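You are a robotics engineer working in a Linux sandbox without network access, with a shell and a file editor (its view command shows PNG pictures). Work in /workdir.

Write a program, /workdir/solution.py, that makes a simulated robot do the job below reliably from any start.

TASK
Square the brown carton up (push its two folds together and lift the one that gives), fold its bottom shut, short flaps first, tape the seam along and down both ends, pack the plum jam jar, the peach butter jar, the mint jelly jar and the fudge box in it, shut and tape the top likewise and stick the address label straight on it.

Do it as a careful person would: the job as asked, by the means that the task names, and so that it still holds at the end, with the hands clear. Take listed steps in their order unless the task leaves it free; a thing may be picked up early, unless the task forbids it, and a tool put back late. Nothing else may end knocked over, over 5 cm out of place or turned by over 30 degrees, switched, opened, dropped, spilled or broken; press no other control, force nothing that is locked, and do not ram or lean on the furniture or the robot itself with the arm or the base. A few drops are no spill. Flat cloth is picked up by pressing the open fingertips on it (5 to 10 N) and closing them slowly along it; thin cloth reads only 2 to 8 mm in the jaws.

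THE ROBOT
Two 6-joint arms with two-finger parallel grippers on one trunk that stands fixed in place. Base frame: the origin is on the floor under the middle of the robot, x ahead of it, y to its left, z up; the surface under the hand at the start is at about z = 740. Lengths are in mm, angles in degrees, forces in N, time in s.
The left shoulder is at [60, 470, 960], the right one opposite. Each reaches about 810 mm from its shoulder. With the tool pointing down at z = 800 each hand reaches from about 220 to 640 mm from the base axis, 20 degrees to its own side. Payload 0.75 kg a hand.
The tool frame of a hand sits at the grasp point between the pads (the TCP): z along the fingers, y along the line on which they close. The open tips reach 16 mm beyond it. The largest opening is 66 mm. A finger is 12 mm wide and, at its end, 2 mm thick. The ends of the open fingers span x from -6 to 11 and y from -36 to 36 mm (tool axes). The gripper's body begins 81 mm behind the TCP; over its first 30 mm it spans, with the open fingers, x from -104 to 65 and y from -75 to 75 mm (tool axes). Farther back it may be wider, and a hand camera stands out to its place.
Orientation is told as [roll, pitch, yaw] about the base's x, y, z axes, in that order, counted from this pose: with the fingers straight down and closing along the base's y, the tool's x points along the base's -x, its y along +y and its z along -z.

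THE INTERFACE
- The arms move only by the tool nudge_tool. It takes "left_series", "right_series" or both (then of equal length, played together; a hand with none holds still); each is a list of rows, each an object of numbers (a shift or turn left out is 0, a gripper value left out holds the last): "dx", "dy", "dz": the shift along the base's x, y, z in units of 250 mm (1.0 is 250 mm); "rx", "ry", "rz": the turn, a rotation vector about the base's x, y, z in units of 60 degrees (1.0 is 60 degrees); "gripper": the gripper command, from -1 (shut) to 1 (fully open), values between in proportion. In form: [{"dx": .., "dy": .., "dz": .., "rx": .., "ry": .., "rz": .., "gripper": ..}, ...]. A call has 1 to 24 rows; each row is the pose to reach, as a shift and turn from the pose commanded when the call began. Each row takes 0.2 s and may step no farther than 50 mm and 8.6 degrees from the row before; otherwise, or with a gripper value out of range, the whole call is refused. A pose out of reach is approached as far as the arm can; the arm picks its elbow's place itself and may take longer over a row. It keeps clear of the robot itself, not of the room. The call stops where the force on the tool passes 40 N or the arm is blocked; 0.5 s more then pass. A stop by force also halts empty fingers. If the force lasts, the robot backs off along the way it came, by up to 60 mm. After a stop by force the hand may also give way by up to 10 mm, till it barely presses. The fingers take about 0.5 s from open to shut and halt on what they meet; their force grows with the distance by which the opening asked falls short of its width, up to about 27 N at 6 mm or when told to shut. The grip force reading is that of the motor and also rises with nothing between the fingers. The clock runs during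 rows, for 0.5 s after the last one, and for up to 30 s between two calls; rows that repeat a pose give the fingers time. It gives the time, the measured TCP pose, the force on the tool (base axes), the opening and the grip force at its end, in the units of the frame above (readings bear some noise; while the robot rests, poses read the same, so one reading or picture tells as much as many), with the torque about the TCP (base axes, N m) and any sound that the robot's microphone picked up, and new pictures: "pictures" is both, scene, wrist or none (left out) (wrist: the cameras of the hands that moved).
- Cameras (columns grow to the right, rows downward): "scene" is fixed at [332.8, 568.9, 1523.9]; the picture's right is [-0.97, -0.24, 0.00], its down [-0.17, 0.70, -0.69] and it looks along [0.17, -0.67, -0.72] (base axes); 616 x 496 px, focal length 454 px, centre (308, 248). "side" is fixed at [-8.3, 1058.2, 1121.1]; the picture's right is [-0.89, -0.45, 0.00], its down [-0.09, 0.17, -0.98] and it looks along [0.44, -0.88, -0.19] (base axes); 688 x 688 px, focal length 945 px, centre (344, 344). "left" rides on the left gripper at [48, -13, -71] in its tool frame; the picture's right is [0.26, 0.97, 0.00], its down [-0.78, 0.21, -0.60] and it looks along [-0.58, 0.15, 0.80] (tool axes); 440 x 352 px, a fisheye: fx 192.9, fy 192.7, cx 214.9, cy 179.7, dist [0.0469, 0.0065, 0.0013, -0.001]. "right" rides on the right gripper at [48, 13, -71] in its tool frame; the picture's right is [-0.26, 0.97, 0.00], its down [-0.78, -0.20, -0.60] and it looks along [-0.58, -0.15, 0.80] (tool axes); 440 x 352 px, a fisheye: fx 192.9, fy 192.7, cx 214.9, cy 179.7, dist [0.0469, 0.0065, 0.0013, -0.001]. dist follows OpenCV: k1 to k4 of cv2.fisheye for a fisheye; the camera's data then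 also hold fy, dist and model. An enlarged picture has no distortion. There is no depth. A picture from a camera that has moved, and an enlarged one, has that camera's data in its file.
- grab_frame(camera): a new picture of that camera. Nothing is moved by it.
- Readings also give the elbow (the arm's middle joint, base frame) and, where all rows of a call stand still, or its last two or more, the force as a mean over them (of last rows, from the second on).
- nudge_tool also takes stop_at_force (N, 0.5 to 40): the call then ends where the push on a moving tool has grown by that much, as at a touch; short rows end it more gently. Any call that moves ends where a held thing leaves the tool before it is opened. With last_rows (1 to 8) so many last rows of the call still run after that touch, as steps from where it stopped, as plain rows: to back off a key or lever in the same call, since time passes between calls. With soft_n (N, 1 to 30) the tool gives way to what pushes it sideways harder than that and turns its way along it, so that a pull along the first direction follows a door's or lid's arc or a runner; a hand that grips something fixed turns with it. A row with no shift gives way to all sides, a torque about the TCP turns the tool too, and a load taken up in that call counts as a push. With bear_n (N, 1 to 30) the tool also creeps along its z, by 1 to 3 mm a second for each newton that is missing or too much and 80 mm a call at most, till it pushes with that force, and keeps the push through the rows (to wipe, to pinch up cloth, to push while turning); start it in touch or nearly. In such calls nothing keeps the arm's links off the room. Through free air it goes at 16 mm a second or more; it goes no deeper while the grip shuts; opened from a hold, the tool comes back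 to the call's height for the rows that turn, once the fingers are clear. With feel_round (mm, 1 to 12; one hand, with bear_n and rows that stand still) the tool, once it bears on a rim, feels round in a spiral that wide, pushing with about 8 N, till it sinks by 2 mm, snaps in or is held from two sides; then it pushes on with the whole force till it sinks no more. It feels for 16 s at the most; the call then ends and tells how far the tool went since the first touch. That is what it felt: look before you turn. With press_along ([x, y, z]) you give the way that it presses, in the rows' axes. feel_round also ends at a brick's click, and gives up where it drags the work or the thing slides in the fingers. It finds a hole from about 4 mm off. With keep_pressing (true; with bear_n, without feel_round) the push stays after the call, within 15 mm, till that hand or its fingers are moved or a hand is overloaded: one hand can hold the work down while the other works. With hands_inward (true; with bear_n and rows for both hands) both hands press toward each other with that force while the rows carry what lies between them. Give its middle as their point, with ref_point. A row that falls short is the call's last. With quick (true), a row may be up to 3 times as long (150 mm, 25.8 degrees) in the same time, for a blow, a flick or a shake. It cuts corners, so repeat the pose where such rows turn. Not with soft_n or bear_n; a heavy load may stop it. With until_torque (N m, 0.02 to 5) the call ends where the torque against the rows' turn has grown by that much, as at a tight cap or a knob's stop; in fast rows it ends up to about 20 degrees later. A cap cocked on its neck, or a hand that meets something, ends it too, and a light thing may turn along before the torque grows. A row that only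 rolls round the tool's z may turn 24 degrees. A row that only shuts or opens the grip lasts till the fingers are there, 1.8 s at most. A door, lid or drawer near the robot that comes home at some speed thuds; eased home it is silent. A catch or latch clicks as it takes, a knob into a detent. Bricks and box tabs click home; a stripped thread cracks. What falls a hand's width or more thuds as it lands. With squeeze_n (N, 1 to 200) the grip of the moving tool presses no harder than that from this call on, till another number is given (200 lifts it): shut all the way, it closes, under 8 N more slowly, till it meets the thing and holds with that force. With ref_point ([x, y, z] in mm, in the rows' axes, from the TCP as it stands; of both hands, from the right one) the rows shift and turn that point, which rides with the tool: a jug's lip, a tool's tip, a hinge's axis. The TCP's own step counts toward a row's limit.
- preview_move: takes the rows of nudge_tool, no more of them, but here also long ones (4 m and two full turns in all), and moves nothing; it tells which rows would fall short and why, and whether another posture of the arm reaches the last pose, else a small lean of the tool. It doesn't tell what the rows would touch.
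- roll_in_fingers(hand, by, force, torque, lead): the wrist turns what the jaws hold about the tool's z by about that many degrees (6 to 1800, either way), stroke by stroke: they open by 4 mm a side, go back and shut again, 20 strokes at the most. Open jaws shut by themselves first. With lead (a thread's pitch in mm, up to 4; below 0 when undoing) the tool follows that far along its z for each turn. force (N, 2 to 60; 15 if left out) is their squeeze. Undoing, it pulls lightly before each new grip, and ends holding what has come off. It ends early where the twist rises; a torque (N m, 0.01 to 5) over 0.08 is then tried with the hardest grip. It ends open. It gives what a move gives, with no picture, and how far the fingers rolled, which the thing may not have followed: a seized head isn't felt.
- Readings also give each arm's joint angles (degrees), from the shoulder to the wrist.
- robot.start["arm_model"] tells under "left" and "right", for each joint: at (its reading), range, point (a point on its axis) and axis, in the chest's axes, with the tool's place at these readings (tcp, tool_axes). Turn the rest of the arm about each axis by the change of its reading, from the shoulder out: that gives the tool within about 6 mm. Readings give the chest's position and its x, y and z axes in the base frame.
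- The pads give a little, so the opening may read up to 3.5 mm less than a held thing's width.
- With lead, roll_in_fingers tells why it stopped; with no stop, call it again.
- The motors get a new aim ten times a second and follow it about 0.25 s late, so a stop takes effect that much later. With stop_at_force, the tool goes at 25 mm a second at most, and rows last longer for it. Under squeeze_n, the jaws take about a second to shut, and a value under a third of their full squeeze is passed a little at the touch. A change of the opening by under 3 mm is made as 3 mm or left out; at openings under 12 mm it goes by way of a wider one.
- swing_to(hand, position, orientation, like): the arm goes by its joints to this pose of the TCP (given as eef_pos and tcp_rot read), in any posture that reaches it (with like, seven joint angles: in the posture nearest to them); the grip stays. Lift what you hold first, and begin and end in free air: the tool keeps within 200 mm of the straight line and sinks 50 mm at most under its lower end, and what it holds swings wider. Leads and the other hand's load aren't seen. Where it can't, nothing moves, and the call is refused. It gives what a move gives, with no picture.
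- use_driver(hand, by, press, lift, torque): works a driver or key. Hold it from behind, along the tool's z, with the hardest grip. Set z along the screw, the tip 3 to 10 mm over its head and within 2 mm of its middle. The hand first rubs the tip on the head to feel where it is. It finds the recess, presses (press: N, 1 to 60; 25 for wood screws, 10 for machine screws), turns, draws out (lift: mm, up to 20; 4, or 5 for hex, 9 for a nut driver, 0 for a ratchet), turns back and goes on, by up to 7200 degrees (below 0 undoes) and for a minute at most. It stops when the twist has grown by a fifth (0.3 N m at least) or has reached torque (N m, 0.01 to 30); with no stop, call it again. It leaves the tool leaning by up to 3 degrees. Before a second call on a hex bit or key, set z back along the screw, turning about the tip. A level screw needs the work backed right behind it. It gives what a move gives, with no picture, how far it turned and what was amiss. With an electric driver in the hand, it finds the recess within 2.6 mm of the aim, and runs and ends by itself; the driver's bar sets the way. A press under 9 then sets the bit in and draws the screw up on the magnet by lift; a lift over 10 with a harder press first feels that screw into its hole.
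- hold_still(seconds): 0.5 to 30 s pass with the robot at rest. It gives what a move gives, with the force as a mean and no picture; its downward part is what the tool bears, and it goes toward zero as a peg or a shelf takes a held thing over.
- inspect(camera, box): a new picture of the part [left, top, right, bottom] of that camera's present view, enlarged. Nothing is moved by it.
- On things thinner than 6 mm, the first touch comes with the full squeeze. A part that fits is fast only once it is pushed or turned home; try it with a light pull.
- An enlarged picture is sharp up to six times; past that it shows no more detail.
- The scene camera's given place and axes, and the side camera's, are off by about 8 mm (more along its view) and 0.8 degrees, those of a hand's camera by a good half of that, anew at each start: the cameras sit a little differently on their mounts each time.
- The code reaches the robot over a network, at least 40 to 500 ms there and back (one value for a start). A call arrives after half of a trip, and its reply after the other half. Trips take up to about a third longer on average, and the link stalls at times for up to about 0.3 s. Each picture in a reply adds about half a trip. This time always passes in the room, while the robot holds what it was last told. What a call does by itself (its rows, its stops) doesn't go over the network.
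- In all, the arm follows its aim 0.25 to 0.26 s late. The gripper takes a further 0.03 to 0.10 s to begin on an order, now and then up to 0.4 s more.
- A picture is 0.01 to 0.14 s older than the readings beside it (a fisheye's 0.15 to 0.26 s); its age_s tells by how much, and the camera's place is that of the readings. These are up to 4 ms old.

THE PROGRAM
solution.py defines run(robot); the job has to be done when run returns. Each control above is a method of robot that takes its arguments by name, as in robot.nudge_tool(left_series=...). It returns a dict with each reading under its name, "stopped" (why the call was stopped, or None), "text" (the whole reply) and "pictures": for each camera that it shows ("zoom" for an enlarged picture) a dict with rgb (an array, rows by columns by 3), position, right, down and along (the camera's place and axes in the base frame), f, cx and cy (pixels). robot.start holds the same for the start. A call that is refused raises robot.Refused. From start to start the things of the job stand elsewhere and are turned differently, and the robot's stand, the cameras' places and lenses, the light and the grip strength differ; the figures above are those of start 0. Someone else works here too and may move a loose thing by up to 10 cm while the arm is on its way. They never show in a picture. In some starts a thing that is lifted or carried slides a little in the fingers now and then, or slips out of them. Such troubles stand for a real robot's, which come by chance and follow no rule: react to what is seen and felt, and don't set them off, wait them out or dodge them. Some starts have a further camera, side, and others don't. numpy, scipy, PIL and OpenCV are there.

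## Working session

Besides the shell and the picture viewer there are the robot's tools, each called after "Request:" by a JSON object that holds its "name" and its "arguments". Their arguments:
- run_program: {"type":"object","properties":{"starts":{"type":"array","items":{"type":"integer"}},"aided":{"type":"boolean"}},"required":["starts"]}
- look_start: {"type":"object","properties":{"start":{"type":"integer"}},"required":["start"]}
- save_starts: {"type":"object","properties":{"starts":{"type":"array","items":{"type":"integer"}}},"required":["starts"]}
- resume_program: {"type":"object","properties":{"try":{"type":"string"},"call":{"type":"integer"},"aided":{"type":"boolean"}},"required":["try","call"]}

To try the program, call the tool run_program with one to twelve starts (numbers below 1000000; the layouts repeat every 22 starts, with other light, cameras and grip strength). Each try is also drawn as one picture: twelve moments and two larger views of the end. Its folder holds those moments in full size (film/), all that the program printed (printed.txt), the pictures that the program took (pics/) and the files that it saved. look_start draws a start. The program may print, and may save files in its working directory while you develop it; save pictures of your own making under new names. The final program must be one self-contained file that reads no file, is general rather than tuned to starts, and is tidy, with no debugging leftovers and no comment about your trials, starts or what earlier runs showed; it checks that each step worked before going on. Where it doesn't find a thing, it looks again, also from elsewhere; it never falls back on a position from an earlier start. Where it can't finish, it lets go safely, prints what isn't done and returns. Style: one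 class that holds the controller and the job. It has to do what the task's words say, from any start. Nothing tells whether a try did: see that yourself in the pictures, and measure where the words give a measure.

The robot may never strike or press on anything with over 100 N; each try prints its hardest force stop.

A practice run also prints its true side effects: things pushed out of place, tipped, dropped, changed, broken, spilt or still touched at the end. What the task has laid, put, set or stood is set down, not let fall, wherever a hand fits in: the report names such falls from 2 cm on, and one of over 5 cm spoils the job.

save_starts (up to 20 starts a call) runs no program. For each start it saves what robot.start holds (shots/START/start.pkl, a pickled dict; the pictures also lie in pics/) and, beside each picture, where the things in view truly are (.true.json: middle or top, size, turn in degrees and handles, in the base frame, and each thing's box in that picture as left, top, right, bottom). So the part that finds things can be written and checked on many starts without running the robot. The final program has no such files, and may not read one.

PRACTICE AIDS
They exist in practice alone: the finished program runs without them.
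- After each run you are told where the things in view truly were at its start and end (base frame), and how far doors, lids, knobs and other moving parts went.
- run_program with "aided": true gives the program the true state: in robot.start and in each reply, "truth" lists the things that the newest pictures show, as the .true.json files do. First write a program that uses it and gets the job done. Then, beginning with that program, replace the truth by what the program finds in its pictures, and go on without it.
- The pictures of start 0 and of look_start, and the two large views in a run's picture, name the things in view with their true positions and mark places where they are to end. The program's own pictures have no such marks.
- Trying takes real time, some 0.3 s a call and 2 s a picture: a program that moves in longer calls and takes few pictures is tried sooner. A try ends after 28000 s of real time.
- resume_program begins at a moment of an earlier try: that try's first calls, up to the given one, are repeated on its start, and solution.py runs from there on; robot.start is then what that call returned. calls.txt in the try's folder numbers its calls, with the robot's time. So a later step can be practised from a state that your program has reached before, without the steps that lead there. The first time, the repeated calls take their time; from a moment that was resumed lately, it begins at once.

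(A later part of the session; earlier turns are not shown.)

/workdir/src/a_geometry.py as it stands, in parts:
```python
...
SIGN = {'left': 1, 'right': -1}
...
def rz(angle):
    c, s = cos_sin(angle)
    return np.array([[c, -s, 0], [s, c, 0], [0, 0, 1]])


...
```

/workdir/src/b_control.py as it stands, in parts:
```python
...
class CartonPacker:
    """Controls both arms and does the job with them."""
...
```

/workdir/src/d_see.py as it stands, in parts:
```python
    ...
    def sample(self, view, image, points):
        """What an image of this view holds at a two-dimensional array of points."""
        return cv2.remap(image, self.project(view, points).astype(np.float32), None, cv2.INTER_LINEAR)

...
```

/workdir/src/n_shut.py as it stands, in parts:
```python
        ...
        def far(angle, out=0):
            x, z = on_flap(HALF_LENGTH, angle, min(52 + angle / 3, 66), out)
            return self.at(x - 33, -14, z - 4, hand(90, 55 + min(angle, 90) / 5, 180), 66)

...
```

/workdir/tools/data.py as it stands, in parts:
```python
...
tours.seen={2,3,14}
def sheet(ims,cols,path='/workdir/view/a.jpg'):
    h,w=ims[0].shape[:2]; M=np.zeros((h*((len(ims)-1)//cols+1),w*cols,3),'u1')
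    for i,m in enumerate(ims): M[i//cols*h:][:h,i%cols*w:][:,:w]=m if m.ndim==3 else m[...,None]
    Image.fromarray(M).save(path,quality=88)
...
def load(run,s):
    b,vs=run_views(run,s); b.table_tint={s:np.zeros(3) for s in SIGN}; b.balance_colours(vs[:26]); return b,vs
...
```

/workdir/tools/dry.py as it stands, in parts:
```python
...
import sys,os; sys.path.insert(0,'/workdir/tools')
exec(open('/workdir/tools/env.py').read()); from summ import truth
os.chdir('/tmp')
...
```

Request:
{"name": "resume_program", "arguments": {"try": "131_start260", "call": 566, "aided": true}}

```text
start 260: the program ran to its end; ended at 935 s after 8 calls; force stops 0; side effects: none; picture: runs/132_start260/film.png
truly, at the start (base frame, mm): brown carton middle [369.0, -97.0, 742.0], turned -62.0 degrees; plum jam jar middle [616.0, -104.0, 773.0], turned -114.0 degrees; brown carton inside top [332.0, -117.0, 816.0], turned -62.0 degrees; peach butter jar middle [512.0, 355.0, 773.0], turned 9.0 degrees; mint jelly jar middle [433.0, -595.0, 773.0], turned 84.0 degrees; fudge box middle [649.0, -278.0, 760.0], turned 35.0 degrees; address label middle [453.0, 209.0, 815.0], turned -119.0 degrees; red tape gun middle [439.0, -413.0, 769.0], turned 6.0 degrees; label feeder middle [476.0, 196.0, 777.0], turned -119.0 degrees; brown carton left top flap middle [428.0, -35.0, 748.0], turned to 0.0 degrees (shut 90.0, open 0.0); brown carton left wall middle [356.0, -73.0, 748.0], turned to 2.0 degrees (shut 90.0, open 0.0); brown carton back bottom flap middle [363.0, -265.0, 751.0], turned to 0.0 degrees (shut 90.0, open 0.0); brown carton front top flap middle [444.0, -57.0, 742.0], turned to 0.0 degrees (shut 90.0, open 0.0); brown carton back wall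 middle [438.0, -225.0, 751.0], turned to 178.0 degrees (shut 90.0, open 0.0); brown carton left bottom flap middle [285.0, -111.0, 748.0], turned to 0.0 degrees (shut 90.0, open 0.0); brown carton right top flap middle [522.0, -211.0, 744.0], turned to -0.0 degrees (shut 90.0, open 0.0)
truly, at the end (base frame, mm): brown carton middle [383.0, -110.0, 790.0], turned 159.0 degrees; plum jam jar middle [365.0, 19.0, 780.0], turned -65.0 degrees; brown carton inside top [410.0, -40.0, 748.0], turned 159.0 degrees; peach butter jar middle [350.0, -52.0, 780.0], turned -114.0 degrees; mint jelly jar middle [487.0, -29.0, 780.0], turned 84.0 degrees; fudge box middle [419.0, -20.0, 763.0], turned 68.0 degrees; address label middle [418.0, -13.0, 840.0], turned -111.0 degrees; brown carton left top flap middle [469.0, -64.0, 834.0], turned to 89.8 degrees (shut 90.0, open 0.0); brown carton left wall middle [503.0, -76.0, 790.0], turned to 88.5 degrees (shut 90.0, open 0.0); brown carton front top flap middle [396.0, -75.0, 838.0], turned to 90.1 degrees (shut 90.0, open 0.0); brown carton back top flap middle [420.0, -4.0, 838.0], turned to 89.7 degrees (shut 90.0, open 0.0); brown carton left bottom flap middle [469.0, -64.0, 745.0], turned to 89.7 degrees (shut 90.0, open 0.0); brown carton right top flap middle [348.0, -15.0, 834.0], turned to 89.8 degrees (shut 90.0, open 0.0); red tape gun middle [444.0, -408.0, 769.0], turned 2.0 degrees; brown carton front bottom flap middle [396.0, -75.0, 742.0], turned to 90.0 degrees (shut 90.0, open 0.0); brown carton back wall middle [434.0, 30.0, 790.0], turned to 91.5 degrees (shut 90.0, open 0.0)
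truly, parts that move: brown carton left top flap turns from 90 (shut) to 0 (open) degrees: 0 at the start, 0 to 93.4 on the way, 89.8 at the end; brown carton left wall turns from 90 (shut) to 0 (open) degrees: 2 at the start, 2 to 135 on the way, 88.5 at the end; brown carton back bottom flap turns from 90 (shut) to 0 (open) degrees: 0 at the start, -0.2 to 90.9 on the way, 90 at the end; brown carton front top flap turns from 90 (shut) to 0 (open) degrees: 0 at the start, -0.9 to 90.3 on the way, 90.1 at the end; brown carton back wall turns from 90 (shut) to 0 (open) degrees: 178 at the start, 45 to 178 on the way, 91.5 at the end; brown carton left bottom flap turns from 90 (shut) to 0 (open) degrees: 0 at the start, 0 to 167.1 on the way, 89.7 at the end; brown carton right top flap turns from 90 (shut) to 0 (open) degrees: -0 at the start, -2.8 to 93.4 on the way, 89.8 at the end; brown carton back top flap turns from 90 (shut) to 0 (open) degrees: 0 at the start, -2.2 to 90.5 on the way, 89.7 at the end
carton [410. -40. 840.] -21
['brown carton', 'plum jam jar', 'brown carton inside', 'peach butter jar', 'mint jelly jar', 'fudge box', 'address label', 'brown carton front top flap', 'brown carton right top flap', 'brown carton back top flap', 'brown carton left top flap', 'brown carton right wall', 'brown carton back wall', 'label feeder', 'brown carton left wall', 'brown carton front bottom flap', 'brown carton left bottom flap', 'red tape gun']
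```

```bash
cd /workdir && ls runs/132_start260/pics runs/132_start260; cat tools/env.py; cat > tools/farview.py <<'E'
# usage: farview.py DIR... -> the far end wall (rectified) and a crop of the raw picture
import sys; exec(open('/workdir/tools/env.py').read())
import pickle
ims=[]
for d in sys.argv[1:]:
    D=pickle.load(open(d+'/far.pkl','rb')); v,c,a=D['view'],D['c'],D['a']
    b=CartonPacker.__new__(CartonPacker); b.errors={s:np.zeros(15) for s in SIGN}
    g=np.array([[(103.5,y,-h) for y in np.arange(-115,115,.5)] for h in np.arange(-45,135,.5)],float)
    g=c+g@rz(a).T
    im=np.ascontiguousarray(b.sample(v,v['rgb'],g)); cv2.putText(im,d.split('start')[1],(2,16),0,.6,(255,255,0),2); ims.append(im)
while len(ims)%3 and len(ims)>3: ims.append(ims[0]*0)
cv2.imwrite('/workdir/view/a.jpg',np.vstack([np.hstack(ims[i:i+3]) for i in range(0,len(ims),3)])[...,::-1])
E
python3 tools/farview.py runs/132_start260
```

```text
runs/132_start260:
calls.txt
far.pkl
film
film.png
pics
printed.txt
solution.py

runs/132_start260/pics:
619_right.json
619_right.png
620_scene.json
620_scene.png
622_left.json
622_left.png
624_right.json
624_right.png
627_right.json
627_right.png
import glob
exec(''.join(open(f).read() for f in sorted(glob.glob('/workdir/src/[a-y]_*.py')))+'\nST=None\n'+open('/workdir/exp/dev.py').read())
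```

View /workdir/view/a.jpg

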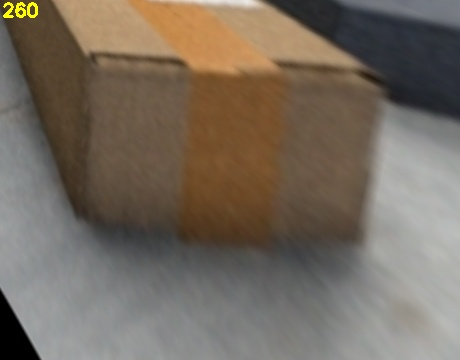

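Request:
{"name": "resume_program", "arguments": {"try": "131_start262", "call": 644, "aided": true}}

```text
start 262: the program ran to its end; ended at 1299 s after 8 calls; force stops 0; side effects: none; picture: runs/133_start262/film.png
truly, at the start (base frame, mm): brown carton middle [451.0, 50.0, 742.0], turned -91.0 degrees; plum jam jar middle [598.0, 195.0, 773.0], turned -175.0 degrees; brown carton inside top [409.0, 50.0, 816.0], turned -91.0 degrees; peach butter jar middle [598.0, 282.0, 773.0], turned 41.0 degrees; mint jelly jar middle [662.0, -90.0, 773.0], turned 76.0 degrees; fudge box middle [493.0, -469.0, 760.0], turned 102.0 degrees; address label middle [423.0, 294.0, 815.0], turned -85.0 degrees; brown carton back bottom flap middle [365.0, -94.0, 751.0], turned to 0.0 degrees (shut 90.0, open 0.0); brown carton back wall middle [450.0, -95.0, 751.0], turned to 178.0 degrees (shut 90.0, open 0.0); brown carton front bottom flap middle [366.0, 50.0, 742.0], turned to 0.0 degrees (shut 90.0, open 0.0); red tape gun middle [439.0, -263.0, 769.0], turned 6.0 degrees; brown carton left bottom flap middle [370.0, 78.0, 748.0], turned to 0.0 degrees (shut 90.0, open 0.0); brown carton back top flap middle [535.0, -96.0, 751.0], turned to 0.0 degrees (shut 90.0, open 0.0); brown carton right top flap middle [531.0, -124.0, 744.0], turned to -0.0 degrees (shut 90.0, open 0.0); brown carton left wall middle [451.0, 77.0, 748.0], turned to 2.0 degrees (shut 90.0, open 0.0); brown carton front top flap middle [536.0, 49.0, 742.0], turned to 0.0 degrees (shut 90.0, open 0.0)
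truly, at the end (base frame, mm): brown carton middle [380.0, -77.0, 790.0], turned 158.0 degrees; plum jam jar middle [335.0, -23.0, 780.0], turned 74.0 degrees; brown carton inside top [409.0, -9.0, 748.0], turned 158.0 degrees; peach butter jar middle [454.0, -73.0, 780.0], turned 49.0 degrees; mint jelly jar middle [367.0, 53.0, 780.0], turned 175.0 degrees; fudge box middle [422.0, 8.0, 765.0], turned 68.0 degrees; address label middle [420.0, 16.0, 840.0], turned -113.0 degrees; brown carton left top flap middle [469.0, -33.0, 834.0], turned to 89.8 degrees (shut 90.0, open 0.0); brown carton left wall middle [503.0, -47.0, 790.0], turned to 90.0 degrees (shut 90.0, open 0.0); red tape gun middle [441.0, -253.0, 769.0], turned 8.0 degrees; brown carton front top flap middle [394.0, -43.0, 838.0], turned to 90.1 degrees (shut 90.0, open 0.0); brown carton back top flap middle [423.0, 26.0, 838.0], turned to 90.1 degrees (shut 90.0, open 0.0); brown carton left bottom flap middle [469.0, -33.0, 745.0], turned to 89.7 degrees (shut 90.0, open 0.0); brown carton right top flap middle [349.0, 16.0, 834.0], turned to 89.8 degrees (shut 90.0, open 0.0); brown carton front bottom flap middle [394.0, -43.0, 742.0], turned to 90.0 degrees (shut 90.0, open 0.0); brown carton back wall middle [437.0, 60.0, 790.0], turned to 90.0 degrees (shut 90.0, open 0.0)
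truly, parts that move: brown carton back bottom flap turns from 90 (shut) to 0 (open) degrees: 0 at the start, -0.2 to 90.3 on the way, 90 at the end; brown carton back wall turns from 90 (shut) to 0 (open) degrees: 178 at the start, 45 to 178 on the way, 90 at the end; brown carton front bottom flap turns from 90 (shut) to 0 (open) degrees: 0 at the start, 0 to 90.7 on the way, 90 at the end; brown carton left bottom flap turns from 90 (shut) to 0 (open) degrees: 0 at the start, -1.2 to 155.7 on the way, 89.7 at the end; brown carton back top flap turns from 90 (shut) to 0 (open) degrees: 0 at the start, -0.7 to 90.5 on the way, 90.1 at the end; brown carton right top flap turns from 90 (shut) to 0 (open) degrees: -0 at the start, -0 to 93.6 on the way, 89.8 at the end; brown carton left wall turns from 90 (shut) to 0 (open) degrees: 2 at the start, 2 to 135 on the way, 90 at the end; brown carton front top flap turns from 90 (shut) to 0 (open) degrees: 0 at the start, -0.7 to 90.3 on the way, 90.1 at the end
carton [408.  -8. 840.] -22
['brown carton', 'plum jam jar', 'brown carton inside', 'peach butter jar', 'mint jelly jar', 'fudge box', 'address label', 'brown carton right top flap', 'brown carton front top flap', 'brown carton back top flap', 'brown carton right wall', 'brown carton left top flap', 'brown carton back wall', 'red tape gun', 'brown carton left wall', 'label feeder', 'brown carton left bottom flap', 'brown carton front bottom flap']
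```

Request:
{"name": "resume_program", "arguments": {"try": "131_start263", "call": 677, "aided": true}}

```text
start 263: the program ran to its end; ended at 1257 s after 8 calls; force stops 0; side effects: none; picture: runs/134_start263/film.png
truly, at the start (base frame, mm): brown carton middle [415.0, 132.0, 742.0], turned -90.0 degrees; plum jam jar middle [630.0, 59.0, 773.0], turned -81.0 degrees; brown carton inside top [373.0, 132.0, 816.0], turned -90.0 degrees; peach butter jar middle [623.0, 299.0, 773.0], turned -121.0 degrees; mint jelly jar middle [518.0, -406.0, 773.0], turned 36.0 degrees; fudge box middle [658.0, -238.0, 760.0], turned 30.0 degrees; address label middle [365.0, 430.0, 815.0], turned -90.0 degrees; brown carton left wall middle [415.0, 160.0, 748.0], turned to 2.0 degrees (shut 90.0, open 0.0); brown carton left bottom flap middle [334.0, 160.0, 748.0], turned to 0.0 degrees (shut 90.0, open 0.0); brown carton left top flap middle [496.0, 160.0, 748.0], turned to 0.0 degrees (shut 90.0, open 0.0); brown carton front bottom flap middle [330.0, 132.0, 742.0], turned to 0.0 degrees (shut 90.0, open 0.0); label feeder middle [391.0, 430.0, 777.0], turned -90.0 degrees; brown carton front top flap middle [500.0, 132.0, 742.0], turned to 0.0 degrees (shut 90.0, open 0.0); brown carton back bottom flap middle [330.0, -12.0, 751.0], turned to 0.0 degrees (shut 90.0, open 0.0); brown carton back wall middle [415.0, -12.0, 751.0], turned to 178.0 degrees (shut 90.0, open 0.0); brown carton back top flap middle [500.0, -12.0, 751.0], turned to 0.0 degrees (shut 90.0, open 0.0)
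truly, at the end (base frame, mm): brown carton middle [381.0, -73.0, 790.0], turned 155.0 degrees; plum jam jar middle [347.0, -18.0, 780.0], turned 144.0 degrees; brown carton inside top [412.0, -6.0, 748.0], turned 155.0 degrees; peach butter jar middle [455.0, -66.0, 780.0], turned -159.0 degrees; mint jelly jar middle [371.0, 59.0, 780.0], turned 176.0 degrees; fudge box middle [425.0, 12.0, 763.0], turned 67.0 degrees; address label middle [422.0, 21.0, 840.0], turned -116.0 degrees; brown carton left top flap middle [470.0, -33.0, 834.0], turned to 89.8 degrees (shut 90.0, open 0.0); red tape gun middle [440.0, -210.0, 769.0], turned 2.0 degrees; brown carton left wall middle [504.0, -47.0, 790.0], turned to 88.8 degrees (shut 90.0, open 0.0); brown carton front top flap middle [397.0, -39.0, 838.0], turned to 90.1 degrees (shut 90.0, open 0.0); brown carton back top flap middle [425.0, 30.0, 838.0], turned to 90.1 degrees (shut 90.0, open 0.0); brown carton left bottom flap middle [470.0, -33.0, 745.0], turned to 89.7 degrees (shut 90.0, open 0.0); brown carton right top flap middle [352.0, 23.0, 834.0], turned to 89.8 degrees (shut 90.0, open 0.0); brown carton front bottom flap middle [397.0, -39.0, 742.0], turned to 90.0 degrees (shut 90.0, open 0.0); brown carton back wall middle [441.0, 63.0, 790.0], turned to 91.2 degrees (shut 90.0, open 0.0)
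truly, parts that move: brown carton left wall turns from 90 (shut) to 0 (open) degrees: 2 at the start, 2 to 135 on the way, 88.8 at the end; brown carton left bottom flap turns from 90 (shut) to 0 (open) degrees: 0 at the start, 0 to 172 on the way, 89.7 at the end; brown carton left top flap turns from 90 (shut) to 0 (open) degrees: 0 at the start, 0 to 90.2 on the way, 89.8 at the end; brown carton front bottom flap turns from 90 (shut) to 0 (open) degrees: 0 at the start, 0 to 91.3 on the way, 90 at the end; brown carton front top flap turns from 90 (shut) to 0 (open) degrees: 0 at the start, -2.3 to 90.3 on the way, 90.1 at the end; brown carton back bottom flap turns from 90 (shut) to 0 (open) degrees: 0 at the start, -0.1 to 90.9 on the way, 90 at the end; brown carton back wall turns from 90 (shut) to 0 (open) degrees: 178 at the start, 45 to 178 on the way, 91.2 at the end; brown carton back top flap turns from 90 (shut) to 0 (open) degrees: 0 at the start, -1.6 to 90.4 on the way, 90.1 at the end
carton [412.  -5. 840.] -25
['brown carton', 'plum jam jar', 'brown carton inside', 'peach butter jar', 'mint jelly jar', 'fudge box', 'address label', 'brown carton right top flap', 'brown carton front top flap', 'brown carton back top flap', 'brown carton right wall', 'brown carton left top flap', 'brown carton back wall', 'red tape gun', 'brown carton left wall', 'brown carton front bottom flap', 'brown carton left bottom flap']
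```

Request:
{"name": "resume_program", "arguments": {"try": "131_start256", "call": 671, "aided": true}}

```text
start 256: the program ran to its end; ended at 1252 s after 8 calls; force stops 0; side effects: none; picture: runs/135_start256/film.png
truly, at the start (base frame, mm): brown carton middle [386.0, 21.0, 742.0], turned 20.0 degrees; plum jam jar middle [642.0, 171.0, 773.0], turned -117.0 degrees; brown carton inside top [400.0, -19.0, 816.0], turned 20.0 degrees; peach butter jar middle [588.0, 284.0, 773.0], turned 141.0 degrees; mint jelly jar middle [664.0, -423.0, 773.0], turned -89.0 degrees; fudge box middle [474.0, -163.0, 760.0], turned 59.0 degrees; address label middle [354.0, 247.0, 815.0], turned -72.0 degrees; brown carton left bottom flap middle [387.0, -65.0, 748.0], turned to 0.0 degrees (shut 90.0, open 0.0); brown carton front bottom flap middle [415.0, -59.0, 742.0], turned to 0.0 degrees (shut 90.0, open 0.0); red tape gun middle [439.0, -313.0, 769.0], turned 6.0 degrees; brown carton left wall middle [360.0, 11.0, 748.0], turned to 2.0 degrees (shut 90.0, open 0.0); brown carton left top flap middle [332.0, 88.0, 748.0], turned to 0.0 degrees (shut 90.0, open 0.0); brown carton front top flap middle [357.0, 101.0, 742.0], turned to 0.0 degrees (shut 90.0, open 0.0); brown carton back bottom flap middle [551.0, -10.0, 751.0], turned to 0.0 degrees (shut 90.0, open 0.0); brown carton back wall middle [522.0, 70.0, 751.0], turned to 178.0 degrees (shut 90.0, open 0.0)
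truly, at the end (base frame, mm): brown carton middle [379.0, -88.0, 790.0], turned 153.0 degrees; plum jam jar middle [347.0, -31.0, 780.0], turned 82.0 degrees; brown carton inside top [413.0, -22.0, 748.0], turned 153.0 degrees; peach butter jar middle [452.0, -83.0, 780.0], turned 67.0 degrees; mint jelly jar middle [376.0, 40.0, 780.0], turned 34.0 degrees; fudge box middle [429.0, -1.0, 765.0], turned 63.0 degrees; address label middle [428.0, 7.0, 840.0], turned -116.0 degrees; brown carton left top flap middle [469.0, -51.0, 834.0], turned to 89.8 degrees (shut 90.0, open 0.0); brown carton left wall middle [502.0, -67.0, 790.0], turned to 88.4 degrees (shut 90.0, open 0.0); red tape gun middle [440.0, -308.0, 769.0], turned 4.0 degrees; brown carton front top flap middle [396.0, -55.0, 838.0], turned to 90.1 degrees (shut 90.0, open 0.0); brown carton back top flap middle [427.0, 13.0, 838.0], turned to 89.9 degrees (shut 90.0, open 0.0); brown carton left bottom flap middle [469.0, -51.0, 745.0], turned to 89.7 degrees (shut 90.0, open 0.0); brown carton right top flap middle [354.0, 10.0, 834.0], turned to 89.8 degrees (shut 90.0, open 0.0); brown carton front bottom flap middle [396.0, -55.0, 742.0], turned to 90.0 degrees (shut 90.0, open 0.0); brown carton back wall middle [444.0, 46.0, 790.0], turned to 91.6 degrees (shut 90.0, open 0.0)
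truly, parts that move: brown carton left bottom flap turns from 90 (shut) to 0 (open) degrees: 0 at the start, -0.4 to 167 on the way, 89.7 at the end; brown carton front bottom flap turns from 90 (shut) to 0 (open) degrees: 0 at the start, 0 to 91.1 on the way, 90 at the end; brown carton left wall turns from 90 (shut) to 0 (open) degrees: 2 at the start, 2 to 135 on the way, 88.4 at the end; brown carton left top flap turns from 90 (shut) to 0 (open) degrees: 0 at the start, 0 to 95.6 on the way, 89.8 at the end; brown carton front top flap turns from 90 (shut) to 0 (open) degrees: 0 at the start, -1.1 to 90.4 on the way, 90.1 at the end; brown carton back bottom flap turns from 90 (shut) to 0 (open) degrees: 0 at the start, -0.9 to 90.5 on the way, 90 at the end; brown carton back wall turns from 90 (shut) to 0 (open) degrees: 178 at the start, 45 to 178 on the way, 91.6 at the end; brown carton back top flap turns from 90 (shut) to 0 (open) degrees: 0 at the start, -1.8 to 90.6 on the way, 89.9 at the end
carton [413. -22. 840.] -27
['brown carton', 'plum jam jar', 'brown carton inside', 'peach butter jar', 'mint jelly jar', 'fudge box', 'address label', 'brown carton right top flap', 'brown carton front top flap', 'brown carton back top flap', 'brown carton left top flap', 'brown carton right wall', 'brown carton back wall', 'label feeder', 'brown carton left wall', 'brown carton front bottom flap', 'red tape gun', 'brown carton left bottom flap']
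```

```bash
cd /workdir && python3 tools/farview.py runs/133_start262 runs/134_start263 runs/135_start256
```

```text
(no output)
```

View /workdir/view/a.jpg

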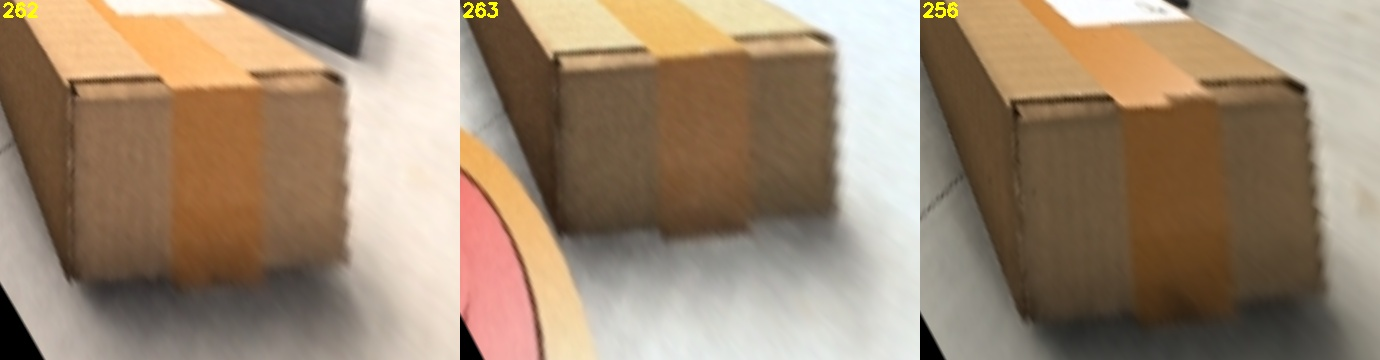

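```bash
cd /workdir && sed -n '/    def still_there(/,/    def at(/p' solution.py; sed -n '/    def retrieve(/,/    def steps(/p' solution.py; cat runs/131_start252/pics/553_left.json | cut -c1-600
```

```text
    def still_there(self, name, side):
        """Looks at a thing from where the hand is. False if it has moved; it is then found anew."""
        centre, yaw = self.things[name]
        yaws = [0] if name in JARS else yaw + vec(-6, 0, 6)
        fit, seen, turn = self.locate_again(name, [self.look(side)], centre, (9, 9), yaws)
        self.trace('! seen', name, round(fit, 2), seen - centre, turn - yaw)
        if fit > LIKENESS[name] and np.linalg.norm((seen - centre)[:2]) < 12:
            if self.pose(side)[0][2] > seen[2] + 90:
                self.put(name, seen, turn)
            return True
        self.rise(side)
        if self.search(name, side):
            self.lost = name
            raise Mishap(f'the {name} had fallen over')
        seen, turn = self.things[name]
        if name == GUN and math.dist(seen[:2], centre[:2]) > 35:
            self.gun_home = self.gun_home[0] + seen - centre, turn
        return False

    def search(self, name, side, span=130):
        """Finds a thing again, near where it was or anywhere. If it has fallen over, tells how."""
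        centre, yaw = self.things[name]
        others = [self.things[other][0] for other in JARS if other != name]
        yaws = [0] if name in JARS else yaw + np.arange(0, 360, 10)
        views, area = [], (centre, (span, span))
        stations = [(centre, 0, 50, 75), (centre, 45, 160, 75), (centre, -45, 160, 75), None]
        if self.shape == 'upright':
            stations.insert(1 - self.inside(centre), (self.things[CARTON][0], 0, 0, 90))
        for station in stations:
            if station is None:
                views, area = views + self.tour(side, TOUR), FAR_AND_WIDE
            else:
                target, turn, back, pitch = station
                heading = bearing(target - SHOULDER[side]) + turn
                point = vec(*target[:2], 1010 if back else 975) - rz(heading) @ X * back
                point[0] = max(point[0], 270)
                self.swing(side, within_reach(side, (point, hand(heading, pitch))))
                self.grip(side, 66)
                views.append(self.look(side))
            fit, seen, turned = max((self.locate_again(name, some, *area, yaws, others)
                                     for some in (views, views[-1:])), key=lambda find: find[0])
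            self.trace('! searched', name, round(fit, 2), seen - centre, turned - yaw)
            if name in RESTS and fit < .6:
                if len(views) < 3:
                    continue
                distinct, rest, *place = self.fit_fallen(name, views, *area)
                self.trace('! fallen', round(distinct, 2), rest, *place)
                if rest and distinct > .5:
                    self.put(name, *place)
                    return rest
            if fit > LIKENESS[name] + .08:
                return self.put(name, seen, turned)
        raise Unfinished(f'the {name} was not found again')

    def watch(self, sides, turn=0):
        """Takes the hands to where they see the carton whole, from above and past their fingers."""
        centre = self.things[CARTON][0]
        target = vec(min(centre[0], 430), .7 * centre[1], TABLE + BLOCKS[self.shape][0][-1] * .55)
        for side in sides:
            heading = turn - 60 * SIGN[side]
            rot = hand(heading, 60)
            eye = target - hand(heading, 51)[:, 2] * 400
            self.swing(side, within_reach(side, (eye - rot @ vec(48, 0, -71), rot)))
        self.move(**{side: [self.shifted(side, 0, 66)] for side in sides})

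    def find_carton(self, *shapes, sides=tuple(SIGN)):
        """Sees which of these shapes the carton has, where it is and how it is bent."""
        if self.seen_at == self.reply['time'] and self.shape in shapes:
            return self.things[CARTON]
        self.views = []
        for turn in (0, 20, -20):
            self.watch(sides, turn)
            self.views += [self.look(side) for side in sides]
            _, x, purity, shape = max((self.fit_carton(self.views, shape) + (shape,) for shape in shapes),
                                      key=lambda fit: fit[0])
            self.trace('! carton', shape, x[:4], x[4:].round(), round(purity, 2))
            if purity > (.3 if shape == 'upright' else .6):
                self.shape, self.skew, self.bends = shape, np.r_[x, 0][3], x[4:]
                self.things[CARTON], self.seen_at = (vec(*x[:2], RIMS[shape]), x[2]), self.reply['time']
                return self.things[CARTON]
        raise Unfinished('the carton was not found as it should be')

    def measure_gun(self):
        """Sees how the gun sits in the fingers."""
        grip, purity = self.fit_gun(self.look('right'))
        self.trace('! grip', grip[0], to_rotvec(grip[1] @ GUN_GRIP[1].T), round(purity, 2))
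        if purity > .5:
            pivot = to_rotvec(grip[1] @ GUN_GRIP[1].T)[1]
            self.gun_grip = grip[0] * (1, 0, 1), ry(pivot) @ GUN_GRIP[1]

    # ------------------------------------------------------------------ opening the carton

    def at(self, x, y, z, rot, *opening):
    def still_there(b,n,side):
        ok=super().still_there(n,side); t=b.fresh.get(TN.get(n,n)); b.saved[-1]['name']=n
        if t: log('   err',(b.things[n][0]-b.own(t['centre']))[:2],'' if n in JARS else '%.0f'%wrap(b.things[n][1]-t['yaw']-b.gauge[2],180))
        return ok
    def find_carton(b,*shapes,**k):
        n=len(b.saved); t={}
        try: return super().find_carton(*shapes,**k)
        finally:
            for v in b.saved[n:]: t.update(v['truth']); v['shape']=b.shape; v['shapes']=shapes; v['all']=t; v['fit']=b.things[CARTON],b.bends
            if CARTON in t:
                sh,x=truth_of(b,b.saved[-1]); c=V(*x[:2],RIMS[sh]); a=x[2]
                log('   err',(rz(-a)@(b.things[CARTON][0]-c))[:2],'%.1f'%(b.things[CARTON][1]-a),'true',x[3:].round(),*[m[:4]+str(np.round(rz(-a)@(b.own(t[m]['centre'])-c)).astype(int))+str(t[m]['tilt'] or '') for m in ITEMS+(LABEL,) if m in t and np.linalg.norm(V(*t[m]['centre'])-c)<130])
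    TAGS='survey lane open stand short bottom tip1 tip2 plum peach mint fudge top label'.split()
    def run_steps(self,first=None,last=None):
        if not ST: self.cams={c:{k:v for k,v in p.items() if k!='rgb'} for c,p in self.robot.start['pictures'].items() if c in('scene','side')}
        st=list(zip(self.TAGS,self.steps())); names=self.TAGS
        try:
            for n,f in st[names.index(first or names[0]):names.index(last or names[-1])+1]:
                self.step=n; log('==',n,round(self.reply['time'])); self.achieve(*f[1:]); self.state(n)
            print('through',n,round(self.reply['time'])); log('== THROUGH',round(self.reply['time']))
        except Exception as e:
            print('FAILED in',self.step,repr(e)[:120]); log('FAILED',repr(e)[:150],[f.name+':%d'%f.lineno for f in traceback.extract_tb(e.__traceback__)][1:7]); self.snap('scene'); self.snap('left'); self.snap('right')
        finally:
            for i in range(0,len(self.saved),60): pickle.dump(dict(views=self.saved[i:i+60],errors=self.errors,tint=self.table_tint,gauge=self.gauge),open('views%s.pkl'%(i//60 or ''),'wb'))
    FAR=False
    def seal(b,shape,shut):
        ok=super().seal(shape,shut)
        if ok and b.FAR: b.far_look()
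        return ok
    def far_look(b):
        c,yaw=b.things[CARTON]; rot=hand(yaw+135,50); eye=c+rz(yaw)@V(101,0,-30)-hand(yaw+135,41)[:,2]*290
        with contextlib.suppress(Mishap):
            b.swing('right',within_reach('right',(eye-rot@V(48,0,-71),rot))); b.look('right')
    def recover(self):
        self.snap('scene'); super().recover()
def truth_of(b,v):
    t=v['all']; sh=v['shape']; (c0,a0),_=v['fit']
    if CARTON not in t: return None
    c,a=carton_truth(t,sh,a0); c=Dev.own(b,c); a+=b.gauge[2]
    w=[x['now'] if 'back' not in n else 180-x['now'] for n,x in t.items() if n.endswith('wall')]
    if sh=='tube': return sh,V(*c[:2],a,90-w[0] if w else np.nan)
    if sh in('flat','lying'): return sh,V(*c[:2],a)
    f=rz(-a)@(Dev.own(b,t[CARTON]['centre'])-c); skew=0
    if w:
        skew=(90-w[0])*(-1 if sh=='upright' else 1); c=c-rz(a)@X*f[1]*math.sin(math.radians(skew))
    bends=np.full(4,np.nan)
    for n,x in t.items():
        if n.endswith('bottom flap' if sh=='inverted' else 'top flap'):
            p=rz(-a)@(Dev.own(b,x['centre'])-c)
            bends[(0 if p[1]>0 else 1) if 'front' in n or 'back' in n else (2 if p[0]<0 else 3)]=x['now']
    return sh,np.r_[c[:2],a,skew,bends]
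def carton_truth(t,shape,near):
    f=t[CARTON]; c=V(*f['centre']); a=f['yaw']+90
    if shape=='flat': return V(*c[:2],TABLE)+rz(a)@V(0,-72,0),wrap(a)
    if shape=='tube': return V(*c[:2],TABLE),wrap(a)
    if shape=='lying':
        w=[V(*x['centre']) for n,x in t.items() if n in(CARTON,CARTON+' back wall')]
        if len(w)==2: a=bearing((w[0]-w[1])[:2])+90; a=near+wrap(a-near,180); c=(w[0]+w[1])/2
        else: a=near; c=c+rz(a)@Y*74.5*np.sign((V(400,0,0)-c)@rz(a)@Y)
        c=c+rz(a)@X*36; return V(*c[:2],946),a
    up=shape=='upright'; c=c+rz(a)@X*(-74.5 if up else 74.5)
    return V(*c[:2],840 if up else 911),near+wrap(a-90-near,180)
RG=rz(180)@DOWN
def gun_truth(t,G0):
    t=t.get('red tape gun')
    if not t or 'handles' not in t: return None
    H=V(*t['handles'][0]); d=V(*t['centre'])-H
    def f(x):
        G=Rotation.from_rotvec(x).as_matrix()@G0
        return np.r_[G@V(94.3,17.2,0)-d,(math.degrees(math.acos(G[2,2]))-t['tilt'])*1.5,x*.5]
    r=least_squares(f,V(.01,.01,.01)); return H,Rotation.from_rotvec(r.x).as_matrix()@G0
def chk(tag,s,poses,kg=0,n=6):
    ps=[poses[0][:2]]+[blend(a,b,(i+1)/n) for a,b in zip(poses,poses[1:]) for i in range(n)]; o=[]
    for q in inverse(s,*ps[0]):
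        qs=[q]
        for p in ps[1:]: qs.append(min((x+360*np.round((qs[-1]-x)/360) for x in inverse(s,*p)),key=lambda x:np.abs(x-qs[-1]).sum()))
        o.append('room %d bend %d'%(min(map(joint_room,qs)),min(abs(q[4]) for q in qs)))
    print(tag,s,'reach %d load %.1f'%(max(reach(s,*p) for p in ps),max(shoulder_load(inverse(s,*p)[0],kg) for p in ps)),'| A',o[0],'| B',o[1])


def run(robot):
    b=Dev(robot); b.snap('scene'); b.look('left'); b.look('right')
    c,a=carton_truth(b.truth,'upright',-15)
    b.shape='upright'; b.things[CARTON]=(c,a); print('carton',c.round(),round(a))
    b.table=None
    try:
        b.far_look()
    except Exception as e:
        print('ERR',repr(e)); traceback.print_exc()
    v=b.saved[-1]
    pickle.dump(dict(view=v,c=c,a=a,truth=b.truth),open('far.pkl','wb'))
    print([n for n in b.truth])

    def retrieve(self):
        """Finds the thing that has left the fingers, and sets it where it can be taken as usual."""
        name = self.lost
        if self.shape == 'upright':
            self.find_carton('upright')
        for _ in range(7):
            side = 'left' if self.things[name][0][1] > 100 * (name == GUN) else 'right'
            self.park(SIDE[-SIGN[side]])
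            rest = self.search(name, side, 240 if name == GUN else 170)
            self.park(side)
            centre, yaw = self.things[name]
            if name == GUN and (rest or abs(wrap(yaw - self.gun_place[1])) > 20
                                or math.dist(centre[:2], self.gun_place[0][:2]) > 50):
                self.fetch_gun(rest)
                continue
            if name in JARS and self.inside(centre):
                self.seat_jar(name, rest)
            elif name == FUDGE and self.inside(centre):
                self.packed[name] = side
            elif rest:
                self.rescue_jar(name, rest)
                continue
            self.lost = None
            return
        raise Unfinished(f'the {name} could not be fetched')

    # ------------------------------------------------------------------ the job

    def recover(self):
        """After a mishap: puts back what is held, notes what is lost, and takes both hands clear."""
        name, side = self.held or (None, 'right')
        self.back_off(SIDE[-SIGN[side]])
        with contextlib.suppress(Mishap):
            if name in ITEMS and self.holds(side, name):
                self.put_item_back()
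            elif name and self.holds(side, name):
                self.rise(side, self.things[CARTON][0][2] + 280)
                self.go(side, self.roller_at(0, 120, 45), speed=80)
                self.put_gun_back()
        if self.held:
            self.lost, self.held = name, None
            if self.holds(side, name):
                with contextlib.suppress(Mishap):
                    self.lower(side, TABLE + 25, options={'stop_at_force': 15})
            self.put(name, self.tips(side), 0)
        self.back_off(side)

    def achieve(self, step, *arguments):
        """Repeats a step, which looks before it acts, until it finds its work done."""
        trouble = 'it did not work out'
        for self.tries in range(10):
            try:
                if self.lost:
                    self.retrieve()
                if step(*arguments):
                    return
            except (Mishap, self.robot.Refused) as mishap:
                trouble = str(mishap)
                self.trace('! MISHAP', mishap)
                self.recover()
        raise Unfinished(trouble)

    def steps(self):
{"position": [273.8, 205.4, 1139.1], "right": [0.752, 0.6488, -0.1158], "down": [0.3446, -0.2373, 0.9083], "along": [0.5618, -0.723, -0.4019], "f": 192.9, "cx": 214.9, "cy": 179.7, "fy": 192.7, "dist": [0.0469, 0.0065, 0.0013, -0.001], "model": "fisheye", "age_s": 0.188}
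```

```bash
cd /workdir && sed -n '/    def pick(/,/    def in_lane(/p' solution.py; sed -n '/    def pack(/,/    def hold_short_flaps(/p' solution.py;  sed -n '/    def take_gun(/,/    def label_corner(/p' solution.py
```

```text
    def pick(self, name):
        """Takes an item up. Gives the arm, and the heading and flatness of its hand."""
        for _ in range(6):
            if self.shape == 'upright':
                self.place_carton(name)
            side, heading, flatter = self.choose_grasp(name)
            if self.askew(name, heading):
                self.turn_box(side, heading)
            elif (self.come_to(name, side, lambda: self.grasp(name, heading, flatter)[1])
                  and not self.askew(name, heading)):
                break
            self.rise(side)
        else:
            raise Mishap(f'the {name} could not be got at')
        grasp = self.grasp(name, heading, flatter)[0]
        self.go(side, grasp, speed=60)
        self.grip(side, 0, squeeze_n=10 if name == FUDGE else 200)
        self.trace('picked', name, heading, flatter)
        expect(self.holds(side, name), f'the {name} was not gripped')
        self.payload[side], self.held, self.way_back = .1 if name == FUDGE else .2, (name, side), [grasp]
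        foot = vec(*self.things[name][0][:2], TABLE)
        aside = max([0 * X] + [rz(a) @ X * 10 for a in range(0, 360, 45)],
                    key=lambda shift: min(40, self.clearance((foot + shift)[None], [name])))
        self.carry(self.shifted(side, aside + Z * 15), speed=40)
        return side, heading, flatter

    def carry(self, *waypoints, speed=150):
        """Moves the held item on, noting the way back and checking that it is still held."""
        name, side = self.held
        for waypoint in waypoints:
            self.go(side, within_reach(side, waypoint), speed=speed)
            self.way_back.insert(0, self.goal(side))
            expect(self.holds(side, name), f'the {name} slipped')
            expect(self.give(side) < 13, f'the {name} came down on something')

    def carry_over(self, end, turn):
        """Lifts the held item and takes it level to a pose, turning by this angle on the way."""
        point, rot = self.goal(self.held[1])
        lifted = vec(*point[:2], end[0][2])
        self.carry((lifted, rot), ((lifted + end[0]) / 2, rz(turn / 2) @ rot), end)

    def set_down(self, point, opening):
        """Lowers the held item till it stands, and opens the fingers once it is at its place."""
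        name, side = self.held
        self.lower(side, point[2])
        self.trace('down')
        expect(self.holds(side, name) and math.dist(self.pose(side)[0], point) < 16,
               f'the {name} did not get to its place')
        self.let_go(side, opening)
        self.held = None

    def in_lane(self, name, centre):
    def pack(self, name):
        """Packs an item; one that is held awkwardly is first set aside, to be taken anew."""
        centre, yaw = self.find_carton('upright')
        if name not in self.packed:
            side, heading, flatter = self.pick(name)
            if flatter or self.displaced() > 55:
                self.set_aside(name, side, heading, flatter)
            else:
                self.put_in(name, side, heading)
        elif name in JARS and abs((self.things[name][0] - centre) @ rz(yaw)[:, 0]) < 48:
            self.lost = name  # the carton has shifted, and the jar stands where the box is to go
            del self.packed[name]
        else:
            return True
        return False

    def put_item_back(self):
        """After a mishap: takes the item back the way it came."""
        side, (point, rot) = self.held[1], self.way_back.pop()
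        self.go(side, *self.way_back, (point + Z * 8, rot), speed=70)
        self.lower(side, point[2] - 1)
        self.let_go(side, 66)
        self.held = None

    # ------------------------------------------------------------------ folding

    def hold_short_flaps(self):
    def take_gun(self):
        """Stands the gun up on its roller and lifts it above the carton."""
        self.grip_gun()
        self.payload['right'], self.held, self.gun_place = .45, (GUN, 'right'), self.things[GUN]
        self.go('right', *[self.gun_lying(t) for t in np.linspace(.2, 1, 9)], turn=25)
        self.go('right', self.gun_lying(1, 30), self.gun_lying(1, self.things[CARTON][0][2] - 660))
        expect(self.holds('right', GUN), 'the tape gun slipped')

    def put_gun_back(self):
        """Lays the gun down as it was taken; after the last strip, where it belongs."""
        if self.shape == 'upright':
            self.put(GUN, *self.gun_home)
        self.go('right', self.gun_lying(1, self.things[CARTON][0][2] - 660))
        self.measure_gun()
        self.go('right', self.gun_lying(1, 30))
        self.settle('right', within=3)
        self.go('right', self.gun_lying(1), speed=40)
        self.go('right', *[self.gun_lying(t) for t in np.linspace(.9, .11, 9)], turn=25)
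        self.held = None
        self.leave_gun()

    def roller_at(self, x, z, pitch, twist=0):
        """The hand that puts the roller here over the seam; a twist of the wrist presses it on."""
        centre, yaw = self.things[CARTON]
        axes = rz(yaw) @ ry(pitch) @ rx(90)
        point = centre + rz(yaw) @ vec(x, 0, z) + axes @ (self.gun_grip[0] - ROLLER)
        return point, rz(yaw) @ ry(pitch + twist) @ rx(90) @ self.gun_grip[1]

    def roll(self, *places, speed=30):
        self.go('right', *[self.roller_at(*place) for place in places], speed=speed, turn=15)
        self.tape_report(places[-1])

    def roller_push(self):
        """The level force at the roller, along the seam, that would explain the wrist's torque."""
        lever = self.pose('right')[1] @ self.gun_grip[1].T @ (ROLLER - self.gun_grip[0])
        return self.torque('right') @ rz(self.things[CARTON][1])[:, 1] / lever[2] * 1000

    def roll_on_wall(self, k, heights, pitch):
        """Rolls along the far (1) or near (-1) end wall, pressing hard enough for the tape to take."""
        free, twist, push = self.roller_push(), 20, 5.7 if k > 0 else 8
        self.roll((k * 116, heights[0], pitch), speed=50)
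        for z in heights:
            self.roll((k * 110, z, pitch, k * twist))
            while k * (self.roller_push() - free) < push and twist < 32:
                twist += 4
                self.roll((k * 110, z, pitch, k * twist))
        return k * twist

    def press_on_top(self, x, z, pitch):
        """Rolls to a place on the seam; gives the height to aim at for the right pressure."""
        self.roll((x, z, pitch), speed=40)
        return np.clip(z + self.give('right') - 22, -22, 0)

    def laid(self):
        """The stretches of tape that were heard to come off the roll since it last parted."""
        return ' '.join(self.sounds).split('snap')[-1].count('rip')

    def start_strip(self):
        """Lays the tape up the far end and round onto the top. Gives the height to go on at."""
        self.roll((160, 100, 50), (155, 80, 68), (150, 55, 84), speed=100)
        self.measure_gun()
        self.roll((145, -45, 84), speed=80)
        self.settle('right', within=3)
        self.sounds = []
        self.roll_on_wall(1, (-45, -32, -20, -6), 84)
        far = self.laid()
        self.roll((116, -6, 84))
        self.measure_gun()
        self.roll((116, 26, 86))
        self.settle('right', within=6)
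        if far >= 2:
            self.roll((92, 24, 88))
            z = self.press_on_top(84, 4, 88)
            z = self.press_on_top(76, z, 88)
            z = self.press_on_top(55, z, 88)
            if self.laid() > far:
                return z
            self.roll((55, 55, 86))
        self.roll((150, 55, 84), (160, 100, 50), speed=80)
        raise Mishap('the tape would not take')

    def tape_seam(self):
        """One strip up the far end, along the seam and down the near end. True if it ran unbroken."""
        z = self.start_strip()
        self.trace('! begun', self.laid())
        self.go('left', self.shifted('left', Z * 55), self.at(-20, 50, 40, HOLDING),
                self.at(-20, 50, -26, HOLDING), speed=60)
        self.trace('hold')
        self.sounds = []
        z = self.press_on_top(-20, z, 86)
        z = self.press_on_top(-75, z, 84)
        self.roll((-100, z, 82), (-128, z + 5, 78))
        top = self.laid()
        self.roll((-132, -14, 40))
        self.measure_gun()
        self.roll((-132, -14, 40))
        self.settle('right', within=3)
        twist = self.roll_on_wall(-1, (-14, -32, -52), 40)
        whole = ' '.join(self.sounds).split('snap')[0].count('rip')
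        for pitch in (47, 54, 60, 66):
            self.roll((-110, -52, pitch, twist))
            if self.sounds[-1:] == ['snap']:
                break
        self.roll((-125, -52, 48), (-150, -50, 48), (-150, 50, 48), speed=60)
        self.go('left', self.shifted('left', Z * 70), self.shifted('left', vec(30, 100, 100)))
        self.roll((0, 120, 45), speed=100)
        self.trace('! taped', top, whole)
        return top >= 3 and whole >= top + 2

    def seal(self, shape, shut):
        """Shuts the upper end of the carton and tapes it."""
        centre, yaw = self.find_carton(shape)
        taped = self.locate(TAPES[shape], self.views, centre, (6, 12), [yaw])[0] > .55
        self.trace('! tape', round(self.locate(TAPES[shape], self.views, centre, (6, 12), [yaw])[0], 2))
        if taped and self.taped == shape:
            return True
        if taped:
            self.bends = np.full(4, 90)
        shut()
        self.take_gun()
        self.taped = shape if self.tape_seam() else None
        self.put_gun_back()
        return False

    # ------------------------------------------------------------------ labelling

    @staticmethod
    def label_corner(heading):
```

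```bash
cd /workdir && cat > tools/timeline.py <<'E'
# usage: timeline.py RUN : the looks of each final try as letters (W carton view, S search, g gun in hand, i item/other)
import sys,glob,json,numpy as np
M={'left':(np.array([48,-13,-71.]),np.array([[.26,.97,0],[-.78,.21,-.6],[-.58,.15,.8]])),'right':(np.array([48,13,-71.]),np.array([[-.26,.97,0],[-.78,-.2,-.6],[-.58,-.15,.8]]))}
for d in sorted(glob.glob('/workdir/runs/%03d_start*'%int(sys.argv[1]))):
    T=[float(l.split()[1]) for l in open(d+'/calls.txt') if 'grab_frame' in l]
    fs=[f for f in sorted(glob.glob(d+'/pics/*.json')) if not f.split('/')[-1].startswith('000')]
    out=[]; det=[]
    for f,t in zip(fs[-len(T):],T):
        s=f.split('_')[-1][:-5]; j=json.load(open(f)); C=np.array([j[k] for k in('right','down','along')])
        R=C.T@M[s][1]; p=np.array(j['position'])-R@M[s][0]; pitch=np.degrees(np.arcsin(np.clip(-R[2,2],-1,1)))
        k='W' if abs(pitch-60)<9 and p[2]>1030 else 'g' if s=='right' and pitch<35 and R[1,2]>.5 else 'S' if (abs(p[2]-1005)<22 and 55<pitch<84) or (abs(p[2]-972)<15 and pitch>80) else 'i'
        out.append(k if s=='left' or k in 'gW' else k+"'"); det.append((f.split('/')[-1][:-5],t,k,p.round(),round(pitch)))
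    print(d[-3:],len(T),len(fs),''.join(out[30:]))
    if sys.argv[2:] and d[-3:] in sys.argv[2:]:
        for x in det[30:]:
            if x[2] in 'Si': print('    ',*x)
E
python3 tools/timeline.py 131
```

```text
252 93 93 iiiiSS'WWSS'WWWWWWWWi'i'ggggWWWWWWiiWWiiWWi'i'WWi'i'WWi'i'WWWi'i'ggggWWSiWW
253 87 87 SS'WWSS'WWWWWWWWi'i'ggggWWWWWWiiWWiiWWi'i'WWi'i'i'i'WWWi'i'ggggWWSiWW
254 97 97 i'i'SS'WWSS'SS'WWWWWWWWi'i'ggggWWWWWWi'i'WWiiWWiiWWi'i'WWi'i'WWi'i'WWWi'i'ggggWWSiWW
255 96 96 iiiiSiiSS'WWSS'SS'WWWWWWWWWWi'i'ggggWWWWWWiiWWiiWWi'i'WWi'i'WWWi'i'ggggWWSiWW
256 101 101 i'i'i'iiSiii'i'SS'WWSS'SS'SS'SS'WWWWWWWWi'i'ggggWWWWWWiiWWiiWWi'i'WWi'i'WWWi'i'ggggWWSiWW
257 93 93 iii'i'SS'WWSS'WWWWWWWWi'i'ggggWWWWWWiiWWi'i'WWi'i'WWi'i'WWi'i'WWWi'i'ggggWWSiWW
258 89 89 iii'i'SS'WWSS'WWWWWWWWi'i'ggggWWWWWWiiWWiiWWi'i'WWi'i'WWWi'i'ggggWWSiWW
259 97 97 iiSS'WWSS'SS'WWSS'WWSS'WWWWWWWWi'i'ggggWWWWWWiiWWiiWWi'i'WWi'i'WWWi'i'ggggWWSiWW
260 85 85 SS'WWSS'WWWWWWWWi'i'ggggWWWWWWi'i'WWiiWWi'i'WWi'i'WWWi'i'ggggWWSiWW
261 91 91 iiiiSS'WWSS'WWWWWWWWi'i'ggggWWWWWWiiWWiiWWi'i'WWi'i'i'i'WWWi'i'ggggWWSiWW
262 96 96 i'i'i'iiSS'WWSS'SS'WWWWWWWWi'i'ggggWWWWWWiiWWiiWWi'i'WWi'i'WWi'i'WWWi'i'ggggWWSiWW
263 102 102 iiSS'WWSS'SS'SS'WWSS'WWWWWWWWi'i'ggggWWWWWWWWiiSiiWWiiWWi'i'WWi'i'i'i'WWWi'i'ggggWWSiWW
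```

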